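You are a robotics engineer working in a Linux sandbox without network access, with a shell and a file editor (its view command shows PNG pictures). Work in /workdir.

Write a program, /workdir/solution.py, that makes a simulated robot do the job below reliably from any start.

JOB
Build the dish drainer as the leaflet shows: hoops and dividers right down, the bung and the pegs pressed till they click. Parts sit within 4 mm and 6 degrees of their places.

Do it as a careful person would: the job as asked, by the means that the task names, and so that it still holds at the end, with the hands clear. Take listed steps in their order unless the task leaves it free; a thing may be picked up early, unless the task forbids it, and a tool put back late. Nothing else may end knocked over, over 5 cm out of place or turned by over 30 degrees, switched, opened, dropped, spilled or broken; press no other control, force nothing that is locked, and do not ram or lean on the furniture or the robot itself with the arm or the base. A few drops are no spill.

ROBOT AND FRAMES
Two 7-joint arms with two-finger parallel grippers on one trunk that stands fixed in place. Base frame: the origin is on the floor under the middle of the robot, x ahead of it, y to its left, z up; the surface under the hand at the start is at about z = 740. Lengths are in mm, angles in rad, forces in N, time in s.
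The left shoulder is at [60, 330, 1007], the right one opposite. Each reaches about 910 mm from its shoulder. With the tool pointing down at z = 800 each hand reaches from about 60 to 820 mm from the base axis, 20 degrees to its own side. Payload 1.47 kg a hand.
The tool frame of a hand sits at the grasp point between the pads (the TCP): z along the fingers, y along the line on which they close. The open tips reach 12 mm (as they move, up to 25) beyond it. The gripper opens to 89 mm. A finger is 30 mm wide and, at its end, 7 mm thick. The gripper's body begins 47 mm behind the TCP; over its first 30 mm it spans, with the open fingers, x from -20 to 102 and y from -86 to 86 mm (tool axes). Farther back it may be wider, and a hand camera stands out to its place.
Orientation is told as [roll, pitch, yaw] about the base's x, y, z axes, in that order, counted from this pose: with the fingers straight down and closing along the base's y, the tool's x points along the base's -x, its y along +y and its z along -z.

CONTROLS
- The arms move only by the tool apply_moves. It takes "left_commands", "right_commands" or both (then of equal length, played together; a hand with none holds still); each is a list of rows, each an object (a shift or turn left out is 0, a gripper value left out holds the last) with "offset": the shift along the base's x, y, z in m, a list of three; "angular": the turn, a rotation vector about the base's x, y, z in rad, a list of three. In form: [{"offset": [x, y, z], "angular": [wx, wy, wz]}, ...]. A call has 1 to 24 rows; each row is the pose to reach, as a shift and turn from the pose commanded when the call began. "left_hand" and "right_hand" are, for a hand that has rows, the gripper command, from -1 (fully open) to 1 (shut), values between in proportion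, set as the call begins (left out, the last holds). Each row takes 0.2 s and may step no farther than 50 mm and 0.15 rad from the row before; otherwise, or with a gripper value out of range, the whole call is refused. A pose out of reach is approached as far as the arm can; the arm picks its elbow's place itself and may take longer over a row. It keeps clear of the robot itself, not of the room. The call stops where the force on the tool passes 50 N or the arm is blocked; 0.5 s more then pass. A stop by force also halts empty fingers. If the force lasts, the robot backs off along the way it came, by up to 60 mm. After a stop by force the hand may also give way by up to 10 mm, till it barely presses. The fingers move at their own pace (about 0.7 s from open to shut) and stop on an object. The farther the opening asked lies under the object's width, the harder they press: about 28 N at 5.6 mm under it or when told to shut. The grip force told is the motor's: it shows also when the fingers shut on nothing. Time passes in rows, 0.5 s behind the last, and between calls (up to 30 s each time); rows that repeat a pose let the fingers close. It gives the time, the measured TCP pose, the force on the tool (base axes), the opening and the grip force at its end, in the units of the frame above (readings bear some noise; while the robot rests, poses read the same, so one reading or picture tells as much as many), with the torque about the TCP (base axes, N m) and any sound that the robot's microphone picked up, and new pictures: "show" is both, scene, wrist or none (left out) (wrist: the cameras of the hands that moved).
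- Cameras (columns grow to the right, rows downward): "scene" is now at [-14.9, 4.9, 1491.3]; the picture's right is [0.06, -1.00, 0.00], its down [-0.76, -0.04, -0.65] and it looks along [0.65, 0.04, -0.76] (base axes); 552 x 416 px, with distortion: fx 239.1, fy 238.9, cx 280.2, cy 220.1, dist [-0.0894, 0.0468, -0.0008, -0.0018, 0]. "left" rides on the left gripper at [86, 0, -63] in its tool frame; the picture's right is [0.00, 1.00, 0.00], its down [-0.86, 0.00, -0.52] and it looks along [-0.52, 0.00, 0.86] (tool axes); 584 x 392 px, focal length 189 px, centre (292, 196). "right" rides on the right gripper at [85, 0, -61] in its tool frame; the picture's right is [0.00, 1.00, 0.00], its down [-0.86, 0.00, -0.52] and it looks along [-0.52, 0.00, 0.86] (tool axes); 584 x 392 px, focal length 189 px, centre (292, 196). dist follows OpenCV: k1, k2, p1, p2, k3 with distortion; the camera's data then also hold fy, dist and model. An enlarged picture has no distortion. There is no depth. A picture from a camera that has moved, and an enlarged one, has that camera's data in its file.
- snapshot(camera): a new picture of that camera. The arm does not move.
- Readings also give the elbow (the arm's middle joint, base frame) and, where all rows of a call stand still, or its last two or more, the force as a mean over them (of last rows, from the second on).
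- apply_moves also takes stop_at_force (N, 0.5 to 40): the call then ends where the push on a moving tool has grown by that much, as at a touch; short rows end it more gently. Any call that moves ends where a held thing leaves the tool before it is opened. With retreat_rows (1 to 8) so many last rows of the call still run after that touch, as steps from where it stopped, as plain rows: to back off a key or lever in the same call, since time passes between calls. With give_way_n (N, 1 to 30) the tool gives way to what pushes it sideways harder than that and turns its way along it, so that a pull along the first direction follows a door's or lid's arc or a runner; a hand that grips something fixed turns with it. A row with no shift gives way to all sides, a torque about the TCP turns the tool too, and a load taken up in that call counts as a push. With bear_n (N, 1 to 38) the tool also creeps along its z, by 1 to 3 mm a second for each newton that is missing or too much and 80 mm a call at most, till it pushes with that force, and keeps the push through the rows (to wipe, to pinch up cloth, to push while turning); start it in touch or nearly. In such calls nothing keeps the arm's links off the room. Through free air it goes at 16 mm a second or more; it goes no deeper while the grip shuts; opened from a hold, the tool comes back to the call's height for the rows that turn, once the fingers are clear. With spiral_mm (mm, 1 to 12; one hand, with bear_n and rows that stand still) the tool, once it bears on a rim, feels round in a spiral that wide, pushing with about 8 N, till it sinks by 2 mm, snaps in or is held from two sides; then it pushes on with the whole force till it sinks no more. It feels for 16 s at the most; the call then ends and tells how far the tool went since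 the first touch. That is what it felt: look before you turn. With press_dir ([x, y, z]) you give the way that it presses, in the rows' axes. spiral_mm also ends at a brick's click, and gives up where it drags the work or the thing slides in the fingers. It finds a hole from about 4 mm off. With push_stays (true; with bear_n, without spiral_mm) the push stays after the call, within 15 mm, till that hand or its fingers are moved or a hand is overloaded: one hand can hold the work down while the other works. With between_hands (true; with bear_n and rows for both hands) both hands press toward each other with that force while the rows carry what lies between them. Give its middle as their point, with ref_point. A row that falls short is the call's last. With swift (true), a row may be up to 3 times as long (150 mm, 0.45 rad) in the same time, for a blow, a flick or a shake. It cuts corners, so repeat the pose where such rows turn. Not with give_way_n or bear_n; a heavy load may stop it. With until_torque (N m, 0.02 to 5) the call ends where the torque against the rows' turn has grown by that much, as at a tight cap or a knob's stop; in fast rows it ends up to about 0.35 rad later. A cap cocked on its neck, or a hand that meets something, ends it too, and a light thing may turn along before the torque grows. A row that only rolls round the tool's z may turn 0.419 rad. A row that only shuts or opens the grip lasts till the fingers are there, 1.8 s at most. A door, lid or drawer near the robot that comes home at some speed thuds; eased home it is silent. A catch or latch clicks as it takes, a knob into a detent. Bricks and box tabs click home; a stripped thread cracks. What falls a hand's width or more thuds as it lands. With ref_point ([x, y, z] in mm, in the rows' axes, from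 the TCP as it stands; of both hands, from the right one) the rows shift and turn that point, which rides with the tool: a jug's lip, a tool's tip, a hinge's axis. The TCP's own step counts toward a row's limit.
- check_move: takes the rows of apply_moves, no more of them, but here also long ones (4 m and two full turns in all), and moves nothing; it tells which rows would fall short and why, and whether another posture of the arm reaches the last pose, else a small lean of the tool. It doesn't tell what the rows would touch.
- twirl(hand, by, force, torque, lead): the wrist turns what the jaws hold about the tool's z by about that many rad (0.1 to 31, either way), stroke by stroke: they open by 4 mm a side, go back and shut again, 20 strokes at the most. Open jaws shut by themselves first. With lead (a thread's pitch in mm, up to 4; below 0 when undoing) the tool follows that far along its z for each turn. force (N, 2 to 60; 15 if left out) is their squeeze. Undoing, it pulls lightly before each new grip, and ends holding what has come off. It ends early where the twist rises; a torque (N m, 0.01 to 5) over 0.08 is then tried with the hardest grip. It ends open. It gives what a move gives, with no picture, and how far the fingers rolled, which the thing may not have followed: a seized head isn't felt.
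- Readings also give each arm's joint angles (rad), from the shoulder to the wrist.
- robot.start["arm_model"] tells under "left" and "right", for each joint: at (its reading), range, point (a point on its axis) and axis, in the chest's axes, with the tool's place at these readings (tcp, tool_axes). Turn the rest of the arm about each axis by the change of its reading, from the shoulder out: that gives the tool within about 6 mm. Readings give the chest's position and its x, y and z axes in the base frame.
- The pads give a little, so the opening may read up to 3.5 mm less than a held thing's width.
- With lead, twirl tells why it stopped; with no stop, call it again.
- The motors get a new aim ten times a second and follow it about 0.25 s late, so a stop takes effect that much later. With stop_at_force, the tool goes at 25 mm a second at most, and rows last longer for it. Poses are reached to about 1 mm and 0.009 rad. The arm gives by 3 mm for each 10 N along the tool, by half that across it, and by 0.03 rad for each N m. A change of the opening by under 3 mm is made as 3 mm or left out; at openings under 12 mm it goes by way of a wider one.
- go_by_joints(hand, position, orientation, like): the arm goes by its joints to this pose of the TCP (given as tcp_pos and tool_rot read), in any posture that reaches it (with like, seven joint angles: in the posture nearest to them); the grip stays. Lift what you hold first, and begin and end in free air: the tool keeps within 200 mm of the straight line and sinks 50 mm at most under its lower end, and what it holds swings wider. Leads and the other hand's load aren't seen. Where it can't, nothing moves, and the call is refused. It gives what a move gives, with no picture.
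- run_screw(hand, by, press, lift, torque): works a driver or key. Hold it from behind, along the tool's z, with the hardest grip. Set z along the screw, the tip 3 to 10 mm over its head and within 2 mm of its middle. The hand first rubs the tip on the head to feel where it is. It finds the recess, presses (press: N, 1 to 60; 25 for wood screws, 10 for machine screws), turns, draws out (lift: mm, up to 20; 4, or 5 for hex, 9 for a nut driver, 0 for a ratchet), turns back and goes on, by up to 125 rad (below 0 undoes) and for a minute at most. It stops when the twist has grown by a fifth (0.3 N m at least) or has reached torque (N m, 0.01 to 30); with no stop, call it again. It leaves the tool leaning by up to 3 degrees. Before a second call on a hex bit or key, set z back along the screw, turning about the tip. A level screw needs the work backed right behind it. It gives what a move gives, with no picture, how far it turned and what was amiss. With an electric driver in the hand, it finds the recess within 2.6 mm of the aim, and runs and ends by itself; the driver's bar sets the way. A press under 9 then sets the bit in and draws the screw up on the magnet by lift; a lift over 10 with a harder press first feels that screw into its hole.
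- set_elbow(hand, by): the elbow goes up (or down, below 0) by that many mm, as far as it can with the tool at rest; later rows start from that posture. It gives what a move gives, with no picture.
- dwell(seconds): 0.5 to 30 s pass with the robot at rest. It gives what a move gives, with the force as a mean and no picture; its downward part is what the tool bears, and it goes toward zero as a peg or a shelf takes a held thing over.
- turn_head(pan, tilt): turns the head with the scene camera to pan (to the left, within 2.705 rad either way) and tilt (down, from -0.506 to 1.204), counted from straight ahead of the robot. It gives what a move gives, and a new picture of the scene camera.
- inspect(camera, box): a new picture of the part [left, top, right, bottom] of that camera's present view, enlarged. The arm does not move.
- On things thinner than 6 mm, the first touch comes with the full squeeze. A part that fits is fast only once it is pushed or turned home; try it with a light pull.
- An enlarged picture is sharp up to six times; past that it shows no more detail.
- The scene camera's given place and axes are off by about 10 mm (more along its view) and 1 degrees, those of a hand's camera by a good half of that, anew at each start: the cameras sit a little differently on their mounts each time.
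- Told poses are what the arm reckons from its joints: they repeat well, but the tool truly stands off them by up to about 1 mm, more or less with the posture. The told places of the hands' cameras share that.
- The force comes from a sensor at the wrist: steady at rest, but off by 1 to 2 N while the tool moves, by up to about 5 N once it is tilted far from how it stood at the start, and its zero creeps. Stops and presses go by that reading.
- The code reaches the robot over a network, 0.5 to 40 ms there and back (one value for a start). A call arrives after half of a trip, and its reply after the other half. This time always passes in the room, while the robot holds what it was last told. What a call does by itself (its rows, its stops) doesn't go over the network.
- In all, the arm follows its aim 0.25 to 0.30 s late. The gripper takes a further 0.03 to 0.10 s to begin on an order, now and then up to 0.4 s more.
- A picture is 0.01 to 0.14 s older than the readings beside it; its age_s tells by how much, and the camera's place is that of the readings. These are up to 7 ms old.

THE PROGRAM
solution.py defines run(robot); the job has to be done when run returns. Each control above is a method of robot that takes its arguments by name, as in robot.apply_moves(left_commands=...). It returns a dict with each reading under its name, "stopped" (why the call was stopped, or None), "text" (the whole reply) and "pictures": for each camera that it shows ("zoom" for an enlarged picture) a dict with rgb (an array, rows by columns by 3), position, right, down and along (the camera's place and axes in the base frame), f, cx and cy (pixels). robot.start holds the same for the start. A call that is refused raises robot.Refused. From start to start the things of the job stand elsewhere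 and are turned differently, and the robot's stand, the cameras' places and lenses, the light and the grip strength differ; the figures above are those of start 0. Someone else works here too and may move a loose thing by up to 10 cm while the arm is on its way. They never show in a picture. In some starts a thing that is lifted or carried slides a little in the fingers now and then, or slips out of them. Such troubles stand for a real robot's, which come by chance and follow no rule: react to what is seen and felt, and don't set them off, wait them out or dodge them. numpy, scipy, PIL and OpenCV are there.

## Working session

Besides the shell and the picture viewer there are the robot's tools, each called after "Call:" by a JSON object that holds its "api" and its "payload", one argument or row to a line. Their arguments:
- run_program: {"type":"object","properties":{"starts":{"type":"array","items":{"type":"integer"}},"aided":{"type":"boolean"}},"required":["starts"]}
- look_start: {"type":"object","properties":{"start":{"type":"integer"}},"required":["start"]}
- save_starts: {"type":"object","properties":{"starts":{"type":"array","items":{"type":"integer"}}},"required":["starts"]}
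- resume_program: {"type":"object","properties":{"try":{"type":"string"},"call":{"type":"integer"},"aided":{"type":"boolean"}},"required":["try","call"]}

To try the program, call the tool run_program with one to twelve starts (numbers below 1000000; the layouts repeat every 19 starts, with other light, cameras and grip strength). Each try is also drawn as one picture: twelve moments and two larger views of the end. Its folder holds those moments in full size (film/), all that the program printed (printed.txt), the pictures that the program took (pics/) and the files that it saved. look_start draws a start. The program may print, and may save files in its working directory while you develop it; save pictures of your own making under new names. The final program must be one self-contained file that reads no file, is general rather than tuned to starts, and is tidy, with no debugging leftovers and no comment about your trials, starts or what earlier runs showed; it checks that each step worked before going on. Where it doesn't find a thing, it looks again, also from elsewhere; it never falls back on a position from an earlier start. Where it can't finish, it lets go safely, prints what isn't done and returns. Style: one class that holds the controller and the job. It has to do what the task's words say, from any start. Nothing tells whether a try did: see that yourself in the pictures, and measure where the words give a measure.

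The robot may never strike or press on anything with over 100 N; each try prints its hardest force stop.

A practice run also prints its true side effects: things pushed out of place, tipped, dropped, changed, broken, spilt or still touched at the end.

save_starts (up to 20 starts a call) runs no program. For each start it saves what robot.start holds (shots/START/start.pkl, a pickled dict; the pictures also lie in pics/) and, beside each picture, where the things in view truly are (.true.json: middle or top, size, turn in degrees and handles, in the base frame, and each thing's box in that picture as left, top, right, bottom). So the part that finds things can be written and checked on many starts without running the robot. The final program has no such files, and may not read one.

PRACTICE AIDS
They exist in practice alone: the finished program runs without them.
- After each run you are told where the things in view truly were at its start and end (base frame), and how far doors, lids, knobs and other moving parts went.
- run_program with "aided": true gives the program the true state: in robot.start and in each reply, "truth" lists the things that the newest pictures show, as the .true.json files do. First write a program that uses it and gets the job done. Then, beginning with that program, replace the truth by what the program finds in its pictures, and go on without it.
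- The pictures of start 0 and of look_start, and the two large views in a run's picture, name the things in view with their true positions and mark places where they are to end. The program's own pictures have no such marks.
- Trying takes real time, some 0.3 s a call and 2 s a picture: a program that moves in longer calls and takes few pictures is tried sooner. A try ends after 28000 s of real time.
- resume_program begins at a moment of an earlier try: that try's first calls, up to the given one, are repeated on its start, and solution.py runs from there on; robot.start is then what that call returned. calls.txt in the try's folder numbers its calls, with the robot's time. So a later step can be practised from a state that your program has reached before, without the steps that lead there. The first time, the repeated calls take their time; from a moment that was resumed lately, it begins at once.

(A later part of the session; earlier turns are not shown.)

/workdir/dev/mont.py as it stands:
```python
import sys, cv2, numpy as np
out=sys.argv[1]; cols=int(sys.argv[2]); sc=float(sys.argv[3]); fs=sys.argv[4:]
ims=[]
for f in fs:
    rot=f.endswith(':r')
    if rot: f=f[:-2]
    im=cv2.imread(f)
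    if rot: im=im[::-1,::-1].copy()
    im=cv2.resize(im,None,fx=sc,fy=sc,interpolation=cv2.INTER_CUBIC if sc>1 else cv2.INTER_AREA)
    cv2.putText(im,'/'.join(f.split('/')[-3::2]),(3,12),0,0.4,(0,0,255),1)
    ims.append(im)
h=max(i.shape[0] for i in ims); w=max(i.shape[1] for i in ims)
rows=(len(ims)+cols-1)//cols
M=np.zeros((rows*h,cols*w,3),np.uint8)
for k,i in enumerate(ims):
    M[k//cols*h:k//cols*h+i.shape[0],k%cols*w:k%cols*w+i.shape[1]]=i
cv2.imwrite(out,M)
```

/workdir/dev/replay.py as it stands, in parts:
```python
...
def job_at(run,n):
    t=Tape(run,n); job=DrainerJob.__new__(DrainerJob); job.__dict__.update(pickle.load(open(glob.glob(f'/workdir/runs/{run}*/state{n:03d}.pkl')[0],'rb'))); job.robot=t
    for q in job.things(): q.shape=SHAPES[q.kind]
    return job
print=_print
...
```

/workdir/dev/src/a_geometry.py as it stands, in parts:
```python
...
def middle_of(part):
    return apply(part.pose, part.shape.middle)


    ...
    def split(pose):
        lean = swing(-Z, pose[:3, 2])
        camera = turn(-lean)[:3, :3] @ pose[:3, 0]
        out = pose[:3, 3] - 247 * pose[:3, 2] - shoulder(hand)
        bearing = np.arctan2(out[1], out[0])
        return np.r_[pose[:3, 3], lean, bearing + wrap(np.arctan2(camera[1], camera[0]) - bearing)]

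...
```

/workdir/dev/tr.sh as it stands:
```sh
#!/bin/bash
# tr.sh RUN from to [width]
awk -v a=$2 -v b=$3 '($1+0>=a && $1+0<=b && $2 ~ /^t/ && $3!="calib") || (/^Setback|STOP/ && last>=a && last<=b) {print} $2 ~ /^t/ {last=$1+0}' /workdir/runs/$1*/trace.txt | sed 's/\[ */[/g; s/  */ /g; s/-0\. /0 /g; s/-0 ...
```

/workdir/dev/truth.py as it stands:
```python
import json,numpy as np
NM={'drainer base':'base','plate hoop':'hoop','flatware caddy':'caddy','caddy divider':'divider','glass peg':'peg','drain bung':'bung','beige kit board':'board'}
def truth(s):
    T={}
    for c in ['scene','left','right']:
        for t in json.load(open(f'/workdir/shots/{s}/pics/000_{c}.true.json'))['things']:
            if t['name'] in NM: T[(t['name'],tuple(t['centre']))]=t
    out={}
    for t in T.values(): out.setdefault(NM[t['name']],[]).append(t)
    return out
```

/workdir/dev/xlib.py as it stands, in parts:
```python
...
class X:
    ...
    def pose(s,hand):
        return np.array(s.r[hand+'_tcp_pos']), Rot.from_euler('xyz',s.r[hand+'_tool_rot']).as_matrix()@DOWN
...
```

```bash
cd /workdir && dev/tr.sh 016_start38 195 329 200 | grep -v "line miss\|press"| head -24; dev/tr.sh 016_start43 100 300 150 | grep -B3 -A1 Setback
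```

```text
195 t289 check r:cad 170/200 r:bas 0/0 s:cad 83/120 s:bas 70/70 miss [-1.3 -0.4 0 ] [0. 0 0]
195 t289 plan divider left tilt 0 cost 21 q4 [2.23, 1.79] q7 [1.6 0.9]
201 t298 look l:div 77/80 s:div 64/64 at [525. 332.3 799.9] d [0.6 0.4 0 ] lean [-0.4 -0.2]
204 t301 grip p [524.8 332.2 856.1] F [-0.1 -0.1 0.4] gap 4.2 g 25.5 
209 t309 aim l:div 54/66 l:bas 24/24 l:cad 180/194 s:div 46/68 s:bas 92/92 s:cad 148/168 [0. 0.2 -0.1][0 0. 0] [0.1 -0.1 0.3] [0.2 0.1 0 ][0. 0. 0.1] miss [1.2 0.1 4.6] [-0.1 1.2 -0.3]
211 t318 down h 0.5 p [499.6 -17.5 887.2] F [1.3 0. 1.1] gap 4.2 g 25.8 
213 t322 down h 0.6 p [499.7 -17.3 887.3] F [2.7 -0.2 1.9] gap 4.2 g 25.6 
217 t324 check l:div 52/55 l:bas 0/0 s:div 23/23 s:bas 93/93 miss [0.4 0. 0 ] [-0.4 0.3 0 ]
217 t324 plan divider left tilt 0 cost 21 q4 [2.2, 1.9] q7 [1.4 0.8]
221 t329 look l:div 78/80 s:div 69/69 at [524.5 412.2 799.9] d [0.6 0.4 0 ] lean [-0.3 -0.2]
224 t332 grip p [524.2 412.3 856.3] F [0. -0.1 0. ] gap 4.2 g 26.2 
229 t340 aim l:div 51/56 l:bas 23/23 l:cad 179/194 s:div 49/69 s:bas 93/93 s:cad 138/162 [0.1 0. -0.1][0 0. 0.] [0 0. 0.4] [0 0.7 0 ][0 0. -0.1] miss [-4.9 -0.3 -2. ] [-0.4 4.3 0.6]
233 t350 down h 3.8 p [499.3 16.6 883.6] F [0.4 -0.3 0.8] gap 4.2 g 25.8 
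235 t354 down h 3.7 p [498.2 17.9 883.5] F [0.7 -0.4 2.5] gap 4.2 g 25.8 
238 t358 aim l:div 52/60 l:bas 23/23 l:cad 188/196 s:div 50/72 s:bas 93/93 s:cad 138/162 [0.1 -0.1 0 ][0 0. 0.] [0 0.1 0.6] [-0.1 0.7 0 ][0 0 0.1] miss [1.6 0.2 0.1] [-0.1 -0.2 -0.3]
242 t368 down h 3.4 p [497.2 17.9 883.4] F [0.4 -0.2 0.3] gap 4.2 g 26.3 
244 t372 down h 3.2 p [497. 18. 883.2] F [1. -0.5 2.6] gap 4.2 g 25.7 
247 t376 aim l:div 50/59 l:bas 23/23 l:cad 188/196 s:div 48/70 s:bas 92/93 s:cad 139/162 [0. 0. 0][0. 0. 0.] [0.1 0.2 0.6] [-0.1 0 0 ][0 0 0] miss [-0.3 0. 1.3] [-0.1 1.7 -0.2]
250 t383 down h 75.4 p [496.7 17.7 956.5] F [0.1 -0.3 0.7] gap 4.2 g 25.5 
253 t404 down h 74.4 p [497. 15.9 955.5] F [0. 0.2 2.4] gap 4.2 g 25.8 
Setback: the divider doesn't go into its place.
258 t409 survey base [587.4 58.8 773.7] -169.6 n4
262 t414 aim l:div 43/62 l:bas 23/23 l:cad 186/196 s:div 49/73 s:bas 93/93 s:cad 144/163 [0.2 0. 0. ][0 0. 0.] [0 0.1 0.5] [0.1 -1.3 0 ][0 0 0.1] miss [1.4 0.1 0.7] [0.4 -2.2 -0.2]
264 t419 down h 74.1 p [495.9 16.1 956.2] F [-0.6 -0.3 0.8] gap 4.2 g 25.1 
234 t336 plan peg left tilt 0 cost 11 q4 [1.35, 1.04] q7 [-0.7 -0.6]
238 t342 look l:peg 69/78 s:peg 75/75 at [487.7 -156.5 803.9] d [1. -0.2 0. ] lean [0 0]
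241 t346 grip p [487.8 -155.8 845.8] F [0.3 0. 0.4] gap 15.0 g 27.8 
Setback: the base is not where it was.
247 t354 survey base [627.8 53.2 774.3] 81.3 n3
--
259 t371 plan peg left tilt 8 cost 13 q4 [1.24, 1.14] q7 [-0.7 -0.9]
263 t378 look l:peg 57/70 s:peg 81/82 at [487.6 -214.8 803.9] d [1.3 -0.6 0. ] lean [0 -0.1]
266 t382 grip p [488.2 -214.2 845.7] F [-0.1 -0.3 0. ] gap 15.0 g 28.3 
Setback: the base is not where it was.
272 t390 survey base [627.9 53.4 774.3] 81.2 n2
```

```bash
cd /workdir && python3 dev/mont.py /tmp/m.png 1 1 runs/016_start39/v223_aim.jpg runs/016_start39/v261_aim.jpg runs/016_start38/v229_aim.jpg
```

```text
(no output)
```

View /tmp/m.png

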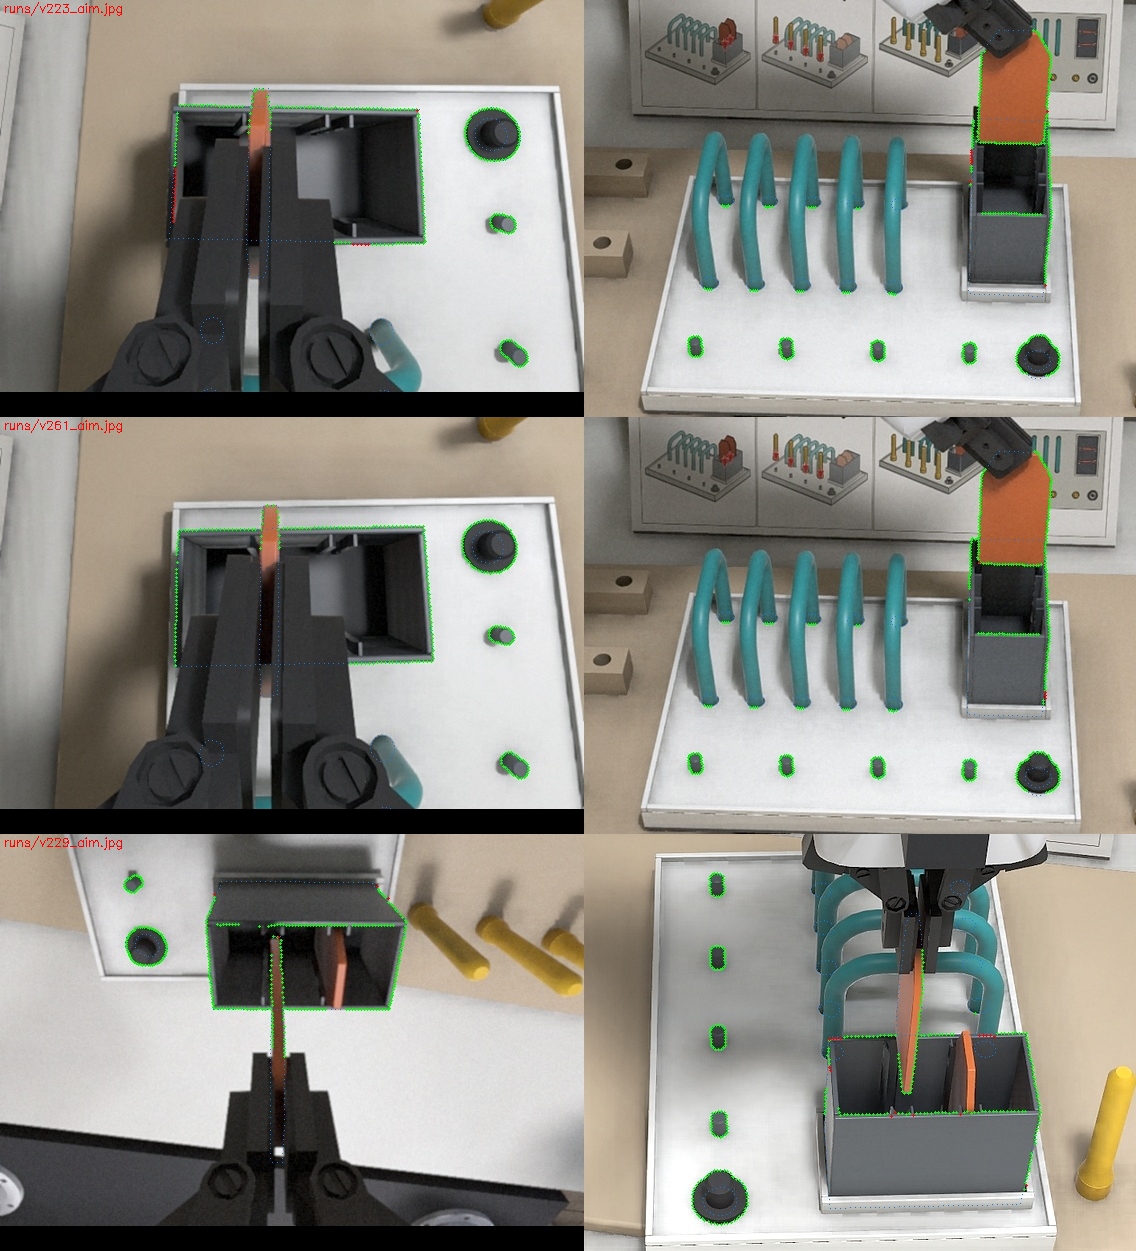

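```bash
cd /workdir/dev && ./tr.sh 016_start41 44 141 150 | grep "plan\|survey\|Setb"; cat > /tmp/t.py <<'E'
exec(open('/workdir/dev/replay.py').read().split("if __name__")[0])
n=max(int(f[-7:-4]) for f in glob.glob('/workdir/runs/016_start41/state*.pkl'))
j=job_at('016_start41',n)
for p in j.loose: print(p.kind,middle_of(p),np.degrees(np.arctan2(*p.pose[1::-1,0])).round(1),p.pose[:2,2].round(2).tolist())
print(j.fixtures[-1].pose[:3,3])
from truth import truth
T=truth(4); print(T['board'][0],T['hoop'][0]['centre'])
E
PYTHONPATH=. python3 /tmp/t.py; grep "cand hoop" ../runs/016_start41/trace.txt | tail -8
```

```text
47 t73 survey base [571.4 39. 773.6] -86.0 cad[749 -248 792] bun[671 -356 767] n13
47 t73 plan bung right tilt 0 cost 16 q4 [1.59, 2.07] q7 [-1.7 -1.1]
68 t101 plan hoop left tilt 0 cost 11 q4 [1.71, 1.42] q7 [0.2 0.6]
93 t138 plan hoop left tilt 0 cost 16 q4 [1.75, 1.53] q7 [0.1 0.5]
Setback: no hand can bring a hoop to its place.
120 t171 survey base [570.7 38.2 773.2] -86.3 cad[750 -248 792] n10
120 t171 plan hoop left tilt 0 cost 18 q4 [1.76, 1.62] q7 [0.1 0.5]
Setback: no hand can bring a hoop to its place.
  cand hoop 0.51 [624.7 420.3 800.6] 0.98
  cand hoop 0.5 [612.9 390.9 800.6] 0.75
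  cand hoop 0.49 [633.9 359.3 800.6] 0.61
  cand hoop 0.49 [627.6 378.1 800.5] 0.99
  cand hoop 0.51 [625.1 420.5 800.1] 0.98
  cand hoop 0.5 [612.5 390.7 800.1] 0.73
  cand hoop 0.5 [634.2 359.5 800.1] 0.59
  cand hoop 0.49 [631.5 334.9 800.1] 0.96Traceback (most recent call last):
  File "/tmp/t.py", line 1, in <module>
    exec(open('/workdir/dev/replay.py').read().split("if __name__")[0])
    ~~~~^^^^^^^^^^^^^^^^^^^^^^^^^^^^^^^^^^^^^^^^^^^^^^^^^^^^^^^^^^^^^^^
  File "<string>", line 2, in <module>
  File "<string>", line 9, in <module>
ModuleNotFoundError: No module named 'cv2'
```

```bash
cd /workdir/dev && wc -l src/*.py && cat src/a_geometry.py
```

```text
  252 src/a_geometry.py
  285 src/b_vision.py
  755 src/c_job.py
 1292 total
"""Builds the dish drainer in the leaflet's order: bung, hoops, caddy, dividers, pegs.

Parts are found by fitting their outlines to the pictures. Poses are 4 x 4 matrices in mm. A part's frame
sits in the middle of its foot, z up and x across its flat side; the base's frame sits on its deck.
"""
from itertools import product
from types import SimpleNamespace as Item

import cv2
import numpy as np
from scipy.spatial.transform import Rotation

X, Y, Z = np.eye(3)
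SIDE = {"left": 1, "right": -1}
TABLE_LEVEL = 740.0
DOWN = np.diag([-1.0, 1.0, -1.0, 1.0])


# ---------------------------------------------------------------- poses

def shift(*offset):
    pose = np.eye(4)
    pose[:3, 3] = np.hstack(offset)
    return pose


def turn(vector):
    pose = np.eye(4)
    pose[:3, :3] = cv2.Rodrigues(np.asarray(vector, float))[0]
    return pose


def turn_between(start, end):
    return Rotation.from_matrix(end[:3, :3] @ start[:3, :3].T).as_rotvec()


def apply(pose, points):
    return points @ pose[:3, :3].T + pose[:3, 3]


def inverse(pose):
    return np.linalg.inv(pose)


def norm(vectors):
    return np.linalg.norm(vectors, axis=-1)


def unit(vectors):
    return vectors / (norm(vectors)[..., None] + 1e-9)


def dot(a, b):
    return (a * b).sum(-1)


def wrap(angle):
    return (angle + np.pi) % (2 * np.pi) - np.pi


def ramp(value, low, high):
    return np.clip((value - low) / (high - low), 0, 1)


def swing(start, end):
    """The shortest turn, as a vector, that takes one direction to another."""
    axis = np.cross(start, end)
    return unit(axis) * np.arctan2(norm(axis), start @ end)


def tool_pose(position, heading, tilt=0.0):
    """Fingers down and leaning toward the heading by tilt; the camera is on the heading's side."""
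    return shift(position) @ turn(Z * (heading + np.pi)) @ DOWN @ turn(Y * tilt)


def among(item, items):
    return any(item is other for other in items)


def without(items, *left_out):
    return [item for item in items if not among(item, left_out)]


# ---------------------------------------------------------------- shapes

def ring(radius, height=0.0):
    angles = np.linspace(0, 2 * np.pi, 24, endpoint=False)
    return np.c_[radius * np.cos(angles), radius * np.sin(angles), np.full(24, height)]


def lathe(*profile):
    return np.concatenate([ring(radius, height) for radius, height in profile])


def box(x, y, z):
    """Low and high corner; a single number is a half width."""
    return np.array([span if np.ndim(span) else (-span, span) for span in (x, y, z)], float).T


def corners(bounds):
    return np.array(list(product(*bounds.T)))


def skin(boxes, step=7.0):
    """Points on the faces of boxes."""
    points = []
    for low, high in boxes:
        axes = [np.linspace(a, b, int((b - a) / step) + 2) for a, b in zip(low, high)]
        grid = np.stack(np.meshgrid(*axes), -1).reshape(-1, 3)
        points.append(grid[((grid == low) | (grid == high)).any(1)])
    return np.concatenate(points)


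def hoop_solids():
    bend = [apply(shift(0, 20, 67.3) @ turn(X * angle), ring(5.9) + 25 * Y) for angle in np.linspace(0, np.pi / 2, 5)]
    half = [lathe((3.5, 0), (5.9, 4)) + 45 * Y] + bend
    rings = half + [points * (1, -1, 1) for points in half[::-1]]
    return [np.r_[a, b] for a, b in zip(rings, rings[1:])]


def shape(colour, solids, boxes, marks=(), **more):
    """Convex solids give the outline, marks are dark openings, boxes stand in for the bulk."""
    bulk = np.array(boxes)
    middle = (bulk[:, 0].min(0) + bulk[:, 1].max(0)) / 2
    return Item(colour=colour, solids=solids, marks=list(marks), boxes=bulk, skin=skin(bulk), middle=middle, **more)


HOOP_PLACES = [(-118 + 34 * k, 42) for k in range(5)]
PEG_PLACES = [(-118 + 64 * k, -70) for k in range(4)]
DRAIN_PLACE = (122, -70)
BASE_HEIGHT = 22.0
BOARD_HEIGHT = 12.0

SHAPES = {
    "base": shape(
        "dark",
        [ring(6.25) + (x, y + side, 0) for x, y in HOOP_PLACES for side in (-45, 45)]
        + [lathe((4.15, 0), (4.15, 12)) + (x, y, 0) for x, y in PEG_PLACES] + [ring(9.15) + (*DRAIN_PLACE, 0)],
        [box(150, 110, (-BASE_HEIGHT, 0)), box((67, 133), (-16, 100), (0, 13))]
        + [box(x, 110, (0, 7)) for x in ((-150, -146), (146, 150))]
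        + [box(150, y, (0, 7)) for y in ((-110, -106), (106, 110))]),
    "bung": shape(
        "dark", [lathe((8, 0), (9, 1.5), (9, 10)), lathe((15, 10), (15, 14)), lathe((8, 14), (8, 28), (6, 30))],
        [box(14, 14, (0, 14)), box(8, 8, (14, 30))], round=True, height=30),
    "hoop": shape(
        "teal", hoop_solids(),
        [box(6, (-51, -39), (0, 78)), box(6, (39, 51), (0, 78)), box(6, 46, (78, 98))], round=False, height=98),
    "caddy": shape(
        "dark", [corners(box(27.2, 52.1, (0, 80)))], [box(27.2, 52.1, (0, 80))],
        marks=[corners(box(24.7, 49.6, (80, 80)))], round=False, height=80),
    "divider": shape(
        "orange", [np.r_[corners(box(2, 23.5, (0, 76))), corners(box(2, 13, (76, 96)))]],
        [box(2, 23.5, (0, 84)), box(2, 18, (84, 96))], round=False, height=96),
    "peg": shape(
        "yellow", [lathe((9.7, 0), (9.7, 11.3), (7.4, 20.8)), lathe((7.4, 20.8), (7.4, 97.5), (4, 103))],
        [box(9.5, 9.5, (0, 18)), box(7.4, 7.4, (18, 103))], round=True, height=103),
    "rack": shape(None, [], [box(22, (-58, -32), (0, 24)), box(22, (32, 58), (0, 24))]),
    "holder": shape(None, [], [box(7, 29, (0, 16))]),
    "leaflet": shape(None, [], [box((0, 4), 230, (0, 290))]),
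}


def thing(kind, pose):
    return Item(kind=kind, shape=SHAPES[kind], pose=pose)


def middle_of(part):
    return apply(part.pose, part.shape.middle)


def bulk_of(things):
    return np.concatenate([apply(each.pose, each.shape.skin) for each in things])


# ---------------------------------------------------------------- arm and gripper

def shoulder(hand):
    return np.array([60.0, 330.0 * SIDE[hand], 1007.0])


def joint_angles(hand, poses):
    """Elbow-up joint angles for tool poses, and by how much (rad) each stays within comfortable limits."""
    poses = np.reshape(poses, (-1, 4, 4))
    tool_x, tool_z = poses[:, :3, 0], poses[:, :3, 2]
    flange = poses[:, :3, 3] - 247 * tool_z - shoulder(hand)
    upper, fore = np.hypot(52.5, 293), np.hypot(77.5, 342.5)
    crank = -unit(flange - dot(flange, tool_z)[:, None] * tool_z)
    for _ in range(20):
        wrist = flange + 76 * crank
        out = unit(wrist * (1, 1, 0))
        bend = np.arccos(np.clip((dot(wrist, wrist) - upper ** 2 - fore ** 2) / (2 * upper * fore), -1, 1))
        lean = np.arctan2(dot(wrist, out), wrist[:, 2]) - np.arctan2(fore * np.sin(bend), upper + fore * np.cos(bend))
        q2, q4 = lean - 0.1773, bend + 0.3998
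        forearm = out * np.sin(q2 + q4)[:, None] + Z * np.cos(q2 + q4)[:, None]
        change = -unit(forearm - dot(forearm, tool_z)[:, None] * tool_z) - crank
        crank = unit(crank + 0.7 * change)
    across = np.cross(Z, out)
    q1 = np.arctan2(out[:, 1], out[:, 0])
    q5 = np.arctan2(dot(tool_z, across), dot(tool_z, np.cross(across, forearm)))
    q6 = np.arccos(np.clip(dot(forearm, tool_z), -1, 1))
    q7 = np.arctan2(-dot(tool_x, np.cross(tool_z, crank)), -dot(tool_x, crank))
    side = -SIDE[hand]
    angles = np.c_[side * q1, q2, 0 * q1, q4, side * q5, q6, side * q7]
    ease = np.min([q4 - 0.72, 2.95 - q4, 2.0 - abs(q5), q6 - 0.25, 2.85 - abs(q7)], axis=0)
    return angles, np.where(norm(change) < 0.01, ease, -1.0)


def finger_reach(gap):
    """How far the fingertips stand out beyond the tool point."""
    return np.sqrt(55 ** 2 - (gap / 2 - 9) ** 2) - 30.5


def gripper_boxes(gap):
    """The four boxes of the fingers, then those of the linkage, the body and the camera."""
    tip, half = finger_reach(gap), gap / 2
    sided = [(15, (half, half + 6.5), (tip - 17, tip)), (15, (half, half + 11.5), (tip - 38, tip - 17)),
             (17, (half, half + 20), (tip - 50, tip - 38)), (18, (max(half - 15, 0), max(half + 38, 50)), (-62, tip - 50))]
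    boxes = [box(x, sorted(side * np.array(y)), z) for x, y, z in sided for side in (-1, 1)]
    return np.array(boxes + [box(28, 52, (-75, -47)), box(40, 52, (-250, -75)), box((-62, -38), 22, (-150, -65)),
                             box((70, 110), 20, (-90, -47)), box((28, 90), 10, (-105, -75))])


def clearance(pose, boxes, points):
    """The least distance from boxes at a pose to any of the points."""
    local = apply(inverse(pose), points)
    local = local[((local > boxes[:, 0].min(0) - 40) & (local < boxes[:, 1].max(0) + 40)).all(1)][:, None]
    outside = np.maximum(np.maximum(boxes[:, 0] - local, local - boxes[:, 1]), 0)
    return norm(outside).min(initial=40.0)


def lowest(pose, boxes):
    up = pose[2, :3]
    return pose[2, 3] + np.minimum(boxes[:, 0] * up, boxes[:, 1] * up).sum(1).min()


def glide(hand, start, end):
    """Poses one row apart on a straight line, eased at both ends, turning the way the wrist can."""
    def split(pose):
        lean = swing(-Z, pose[:3, 2])
        camera = turn(-lean)[:3, :3] @ pose[:3, 0]
        out = pose[:3, 3] - 247 * pose[:3, 2] - shoulder(hand)
        bearing = np.arctan2(out[1], out[0])
        return np.r_[pose[:3, 3], lean, bearing + wrap(np.arctan2(camera[1], camera[0]) - bearing)]

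    a, b = split(start), split(end)
    change = b - a
    rows = int(max(norm(change[:3]) / 42, (norm(change[3:6]) + abs(change[6])) / 0.125)) + 1
    speed = np.convolve(np.ones(rows), np.ones(3 if rows > 1 else 1))
    states = a + np.outer(np.cumsum(speed) / speed.sum(), change)
    return [shift(state[:3]) @ turn(state[3:6]) @ tool_pose(0 * Z, state[6]) for state in states]
```

```bash
cd /workdir/dev && cat src/b_vision.py
```

```text
# ---------------------------------------------------------------- pictures

def project(view, points):
    local = apply(inverse(view.pose), points)
    return view.f * local[..., :2] / np.maximum(local[..., 2:], 1.0) + view.centre


def onto_level(view, pixels, height):
    """Where the rays through pixels meet a level plane."""
    rays = np.c_[(pixels - view.centre) / view.f, np.ones(len(pixels))] @ view.pose[:3, :3].T
    return view.pose[:3, 3] + rays * ((height - view.pose[2, 3]) / np.minimum(rays[:, 2:], -1e-3))


def sample(image, pixels):
    pixels = (pixels - 0.5).astype(np.float32)
    return cv2.remap(image, pixels[..., 0], pixels[..., 1], cv2.INTER_LINEAR, borderMode=cv2.BORDER_REPLICATE)


def in_picture(view, pixels):
    return ((pixels > 3) & (pixels < np.array(view.image.shape[1::-1]) - 3)).all(-1)


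def stitch(pictures):
    """Joins enlarged pictures of one camera, given from left to right, into one."""
    f = min(picture["f"] for picture in pictures)
    centres = np.array([(picture["cx"], picture["cy"]) for picture in pictures])
    scales = np.array([[f / picture["f"]] for picture in pictures])
    lows = -centres * scales
    highs = lows + scales * [picture["rgb"].shape[1::-1] for picture in pictures]
    centre = -np.array([lows[0, 0], lows[:, 1].max()])
    size = int(highs[-1, 0] + centre[0]), int(highs[:, 1].min() + centre[1])
    rgb = np.zeros((size[1], size[0], 3), np.uint8)
    for picture, low, (scale,) in zip(pictures, lows + centre, scales):
        placing = np.c_[scale * np.eye(2), low + (scale - 1) / 2]
        left = max(int(low[0]), 0)
        rgb[:, left:] = cv2.warpAffine(picture["rgb"], placing, size, borderMode=cv2.BORDER_REPLICATE)[:, left:]
    return dict(pictures[0], rgb=rgb, f=f, cx=centre[0], cy=centre[1])


def white_of(rgb):
    """The colour of the bright surfaces in a picture."""
    pixels = cv2.blur(rgb, (3, 3))[::3, ::3].reshape(-1, 3).astype(float)
    brightness = pixels.mean(1)
    low, high = np.percentile(brightness, (85, 97))
    return np.median(pixels[(brightness >= low) & (brightness <= high)], 0)


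def likeness(colour, rgb):
    """From 0 to 1, how much white-balanced pixels look like a part of that colour."""
    red, green, blue = np.moveaxis(np.log(rgb + 0.02), -1, 0)
    if colour == "teal":
        return ramp(np.minimum(green, blue) - red, 0.05, 0.45)
    if colour == "orange":
        return ramp(red - green, 0.4, 0.62)
    if colour == "yellow":
        return ramp(green - blue, 0.5, 0.9) * ramp(green - red, -0.6, -0.45)
    return ramp(-rgb.mean(-1), -0.62, -0.42) * ramp(-abs(red - blue + 0.08), -0.42, -0.28)


def outline(view, solids, spacing):
    """Points on the common outline of convex solids, and the outward normals there in the picture."""
    points, normals, sides = [], [], []
    for solid in solids:
        pixels = project(view, solid)
        order = cv2.convexHull(pixels.astype(np.float32), returnPoints=False)[:, 0]
        following = np.roll(order, -1)
        edges = pixels[following] - pixels[order]
        outward = unit(edges[:, ::-1] * (1, -1))
        lengths = np.r_[0, np.cumsum(norm(edges))]
        along = np.linspace(0, lengths[-1], int(lengths[-1] / spacing) + 4, endpoint=False) + 1e-6
        edge = np.clip(np.searchsorted(lengths, along + lengths[-1] / len(along) / 2) - 1, 0, len(order) - 1)
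        share = (along + lengths[-1] / len(along) / 2 - lengths[edge]) / (np.diff(lengths)[edge] + 1e-9)
        points.append(solid[order[edge]] + share[:, None] * (solid[following[edge]] - solid[order[edge]]))
        normals.append(outward[edge])
        sides.append(np.c_[outward, -dot(outward, pixels[order])])
    points, normals = np.concatenate(points), np.concatenate(normals)
    beyond = np.c_[project(view, points) + 0.3 * normals, np.ones(len(points))] @ np.concatenate(sides).T
    firsts = np.cumsum([0] + [len(each) for each in sides[:-1]])
    bare = (np.maximum.reduceat(beyond, firsts, axis=1) > 0).all(1)
    return points[bare], normals[bare]


def hidden(view, points, colour, others):
    """Which points are covered by other things, or lie in front of one of their own colour."""
    covered = np.zeros(len(points), bool)
    for other in others + view.robot:
        into = inverse(other.pose)
        eye = apply(into, view.pose[:3, 3])
        rays = (apply(into, points) - eye)[:, None] + 1e-9
        margin = 0.0 if other.kind == "base" else 0.8
        low = (other.shape.boxes[:, 0] - margin - eye) / rays
        high = (other.shape.boxes[:, 1] + margin - eye) / rays
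        enter, leave = np.minimum(low, high).max(-1), np.maximum(low, high).min(-1)
        alike = other.shape.colour == colour and other.kind != "base"
        covered |= ((enter < leave) & (enter > 0) & (enter < (np.inf if alike else 0.998))).any(1)
    return covered


def sight(view, part, others, reach):
    """Looks for the part's edges within reach (mm) of where its pose puts them."""
    colour = part.shape.colour
    pixels_per_mm = view.f / norm(middle_of(part) - view.pose[:3, 3])
    spacing = max(2.5, 2.0 * pixels_per_mm)
    points, normals = outline(view, [apply(part.pose, solid) for solid in part.shape.solids], spacing)
    if part.shape.marks and apply(inverse(part.pose), view.pose[:3, 3])[2] > part.shape.height + 10:
        # The edge of an opening counts only where it can't be mistaken for the outline.
        inner, inward = outline(view, [apply(part.pose, mark) for mark in part.shape.marks], spacing)
        apart = norm(project(view, inner)[:, None] - project(view, points)).min(1) > 7 * pixels_per_mm
        points, normals = np.r_[points, inner[apart]], np.r_[normals, inward[apart]]
    pixels = project(view, points)
    shown = in_picture(view, pixels) & ~hidden(view, points, colour, without(others, part))
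    seen = Item(view=view, part=part, total=len(points), shown=int(shown.sum()),
                local=np.zeros((0, 3)), normals=np.zeros((0, 2)), edges=np.zeros((0, 2)))
    if not seen.shown:
        return seen
    points, normals, pixels = points[shown], normals[shown], pixels[shown]
    span = max(1.5, reach * pixels_per_mm)
    steps = np.arange(-int(2 * span) - 7, int(2 * span) + 8) / 2
    spots = pixels[:, None] + normals[:, None] * steps[:, None]
    strips = sample(view.image, spots)
    inner, outer = strips[:, :-6], strips[:, 6:]
    if colour == "dark":
        contrast = np.log((outer.mean(-1) + 0.1) / (inner.mean(-1) + 0.1)) / 0.6 * (inner.mean(-1) < 0.75)
    else:
        contrast = likeness(colour, inner) - likeness(colour, outer)
    if part.shape.marks:
        # A grey wall may be lighter than a shadow, and a step with a further one behind it is only its rim.
        behind = sample(view.image, spots[:, 6:] + normals[:, None] * 3.0 * pixels_per_mm)
        contrast = np.maximum(contrast * ramp((outer - behind).mean(-1), -0.3, -0.12), -0.7 * contrast)
    slope = norm(strips[:, 4:-2] - strips[:, 2:-4]) ** 2
    steps = steps[3:-3]
    merit = (contrast > 0.3) * np.minimum(contrast, 1) * slope ** 0.25 * np.exp(-(steps / span) ** 2)
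    best = merit[:, 4:-4].argmax(1) + 4
    rows = np.arange(len(best))
    around = best[:, None] + np.arange(-3, 4)
    weights = slope[rows[:, None], around] + 1e-9
    offsets = dot(weights, steps[around]) / weights.sum(1)
    found = merit[rows, best] > 0
    seen.local = apply(inverse(part.pose), points[found])
    seen.normals, seen.edges = normals[found], (pixels + normals * offsets[:, None])[found]
    return seen


def misfit(seen):
    """Per edge: its distance from the outline (mm), that distance's noise and gradient, and the outline point."""
    points = apply(seen.part.pose, seen.local)
    local = apply(inverse(seen.view.pose), points)
    mm_per_pixel = local[:, 2] / seen.view.f
    error = dot(project(seen.view, points) - seen.edges, seen.normals) * mm_per_pixel
    gradient = np.c_[seen.normals, -dot(seen.normals, local[:, :2]) / local[:, 2]] @ seen.view.pose[:3, :3].T
    return error, np.hypot(0.15, 0.3 * mm_per_pixel), gradient, points


def agreeing(seen):
    """How many edges lie on the outline."""
    error, noise = misfit(seen)[:2]
    return int((abs(error) < 0.3 + 2.5 * noise).sum())


def freedom(members, frame, sigma):
    """Lets things or views move together in a frame (None: each in its own), held back by sigma (mm, rad)."""
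    return Item(members=members, frame=frame, sigma=np.array(sigma, float), moved=np.zeros(6))


def adjust(sightings, freedoms, slack):
    """Moves what is free so that the outlines meet the edges; errors beyond slack (mm) count less."""
    hold = np.concatenate([each.sigma for each in freedoms]) ** -2.0
    for _ in range(3):
        matrix = np.diag(hold)
        pull = -hold * np.concatenate([each.moved for each in freedoms])
        for seen in sightings:
            error, noise, gradient, points = misfit(seen)
            levers = np.zeros((len(error), len(freedoms), 6))
            for (k, free), (member, sign) in product(enumerate(freedoms), ((seen.part, 1), (seen.view, -1))):
                if among(member, free.members):
                    frame = member.pose if free.frame is None else free.frame
                    along = gradient @ frame[:3, :3]
                    levers[:, k] = sign * np.c_[along, np.cross(apply(inverse(frame), points), along)]
            levers = levers.reshape(len(error), len(hold))
            weight = 1 / (4 * noise ** 2) / (1 + (error / (slack + noise)) ** 2)
            # Blur makes a whole outline look a little too wide or too narrow; that share is left out.
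            swell = np.clip(weight @ error / (weight.sum() + 16), -noise, noise)
            matrix += levers.T @ (levers * weight[:, None])
            pull -= levers.T @ ((error - swell) * weight)
        for free, step in zip(freedoms, np.linalg.solve(matrix, pull).reshape(-1, 6)):
            free.moved += step
            motion = shift(step[:3]) @ turn(step[3:])
            for member in free.members:
                frame = member.pose if free.frame is None else free.frame
                member.pose = frame @ motion @ inverse(frame) @ member.pose


def fit(views, parts, freedoms, others, reach=8.0):
    """Fits the parts to the views, from coarse to fine, and returns the last sightings."""
    while True:
        sightings = [sight(view, part, parts + without(others, *parts), reach) for view in views for part in parts]
        adjust(sightings, freedoms, reach / 5)
        if reach < 1.0:
            return sightings
        reach *= 0.62


def best_fit(views, parts, freedoms, others, nudges, reach=6.0):
    """Fits anew from each nudge of the first part, and keeps the best fit; the first nudge is preferred."""
    members = [member for free in freedoms for member in free.members]
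    start, trials = [member.pose for member in members], []
    for nudge in nudges:
        for member, pose in zip(members, start):
            member.pose = nudge @ pose if member is parts[0] else pose
        for free in freedoms:
            free.moved = np.zeros(6)
        sightings = fit(views, parts, freedoms, others, reach)
        own = [seen for seen in sightings if seen.part is parts[0]]
        merit = sum(agreeing(seen) - 0.6 * seen.shown for seen in own) + 4 * (not trials)
        trials.append((merit, sightings, [member.pose for member in members]))
    _, sightings, poses = max(trials, key=lambda trial: trial[0])
    for member, pose in zip(members, poses):
        member.pose = pose
    return sightings


def support(sightings, part, view=None):
    """The share of the part's uncovered outline that the pictures bear out; less if little of it shows."""
    own = [seen for seen in sightings if seen.part is part and (view is None or seen.view is view)]
    return sum(map(agreeing, own)) / max(sum(seen.shown for seen in own), 0.15 * max(seen.total for seen in own), 1)


def colour_map(view, kind, known):
    """How much each pixel looks like that kind of thing; one half where a look-alike or the robot is known to be."""
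    colour = SHAPES[kind].colour
    if kind == "base":
        grey = view.image.mean(-1) + 0.1
        size = int(30 * view.f / (view.pose[2, 3] - TABLE_LEVEL)) | 1
        result = ramp(cv2.morphologyEx(grey, cv2.MORPH_CLOSE, np.ones((size, size))) / grey, 1.15, 1.5)
    else:
        result = likeness(colour, view.image)
    result = np.ascontiguousarray(result, np.float32)
    for other in [each for each in known if each.shape.colour == colour] + view.robot:
        for solid in other.shape.solids or [corners(bounds) for bounds in other.shape.boxes]:
            points = apply(other.pose, solid)
            if apply(inverse(view.pose), points)[:, 2].min() > 10:
                hull = cv2.convexHull(project(view, points).astype(np.int32))
                cv2.fillConvexPoly(result, hull, 0.5)
                cv2.polylines(result, [hull], True, 0.5, 3)
    return result


def search(view, maps, group, attitudes, centre, span, step=2.0):
    """Slides the outline of a group of things, in each attitude, over a level square round centre.

    The group's poses count from its middle. Returns the best score and pose for each attitude.
    """
    traces = []
    for attitude in attitudes:
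        marks = []
        for each in group:
            pose = shift(centre) @ attitude @ each.pose
            points, normals = outline(view, [apply(pose, solid) for solid in each.shape.solids], 2 * step * view.f
                                      / norm(centre - view.pose[:3, 3]))
            scale = view.f / norm(points - view.pose[:3, 3])[:, None]
            pair = [onto_level(view, project(view, points) + mm * scale * normals, centre[2]) for mm in (-2.0, 3.5)]
            marks.append([np.rint((side - centre)[:, :2] / step).astype(int) for side in pair])
        traces.append(marks)
    slide = int(span / step)
    extent = min(max(abs(side).max() for marks in traces for pair in marks for side in pair), 250)
    line = np.arange(-extent - slide, extent + slide + 1) * step
    pixels = project(view, centre + line[:, None, None] * X + line[None, :, None] * Y)
    windows = {}
    for kind, image in maps.items():
        patch = np.where(in_picture(view, pixels), sample(image, pixels), 0.5).astype(np.float32)
        patch = cv2.GaussianBlur(patch, (0, 0), 0.7)
        windows[kind] = np.lib.stride_tricks.sliding_window_view(patch, (2 * slide + 1,) * 2)
    results = []
    for attitude, marks in zip(attitudes, traces):
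        scores = 0
        for each, pair in zip(group, marks):
            inside, outside = (windows[each.kind][tuple(np.clip(side + extent, 0, 2 * extent).T)].sum(0)
                               for side in pair)
            scores = scores + (inside - outside) / sum(len(pair[0]) for pair in marks)
        peaks = (scores == cv2.dilate(scores, np.ones((11, 11)))) & (scores > max(0.15, 0.5 * scores.max()))
        results += [(scores[i, j], shift(centre + np.array([i - slide, j - slide, 0]) * step) @ attitude)
                    for i, j in np.argwhere(peaks)]
    return sorted(results, key=lambda result: -result[0])
```

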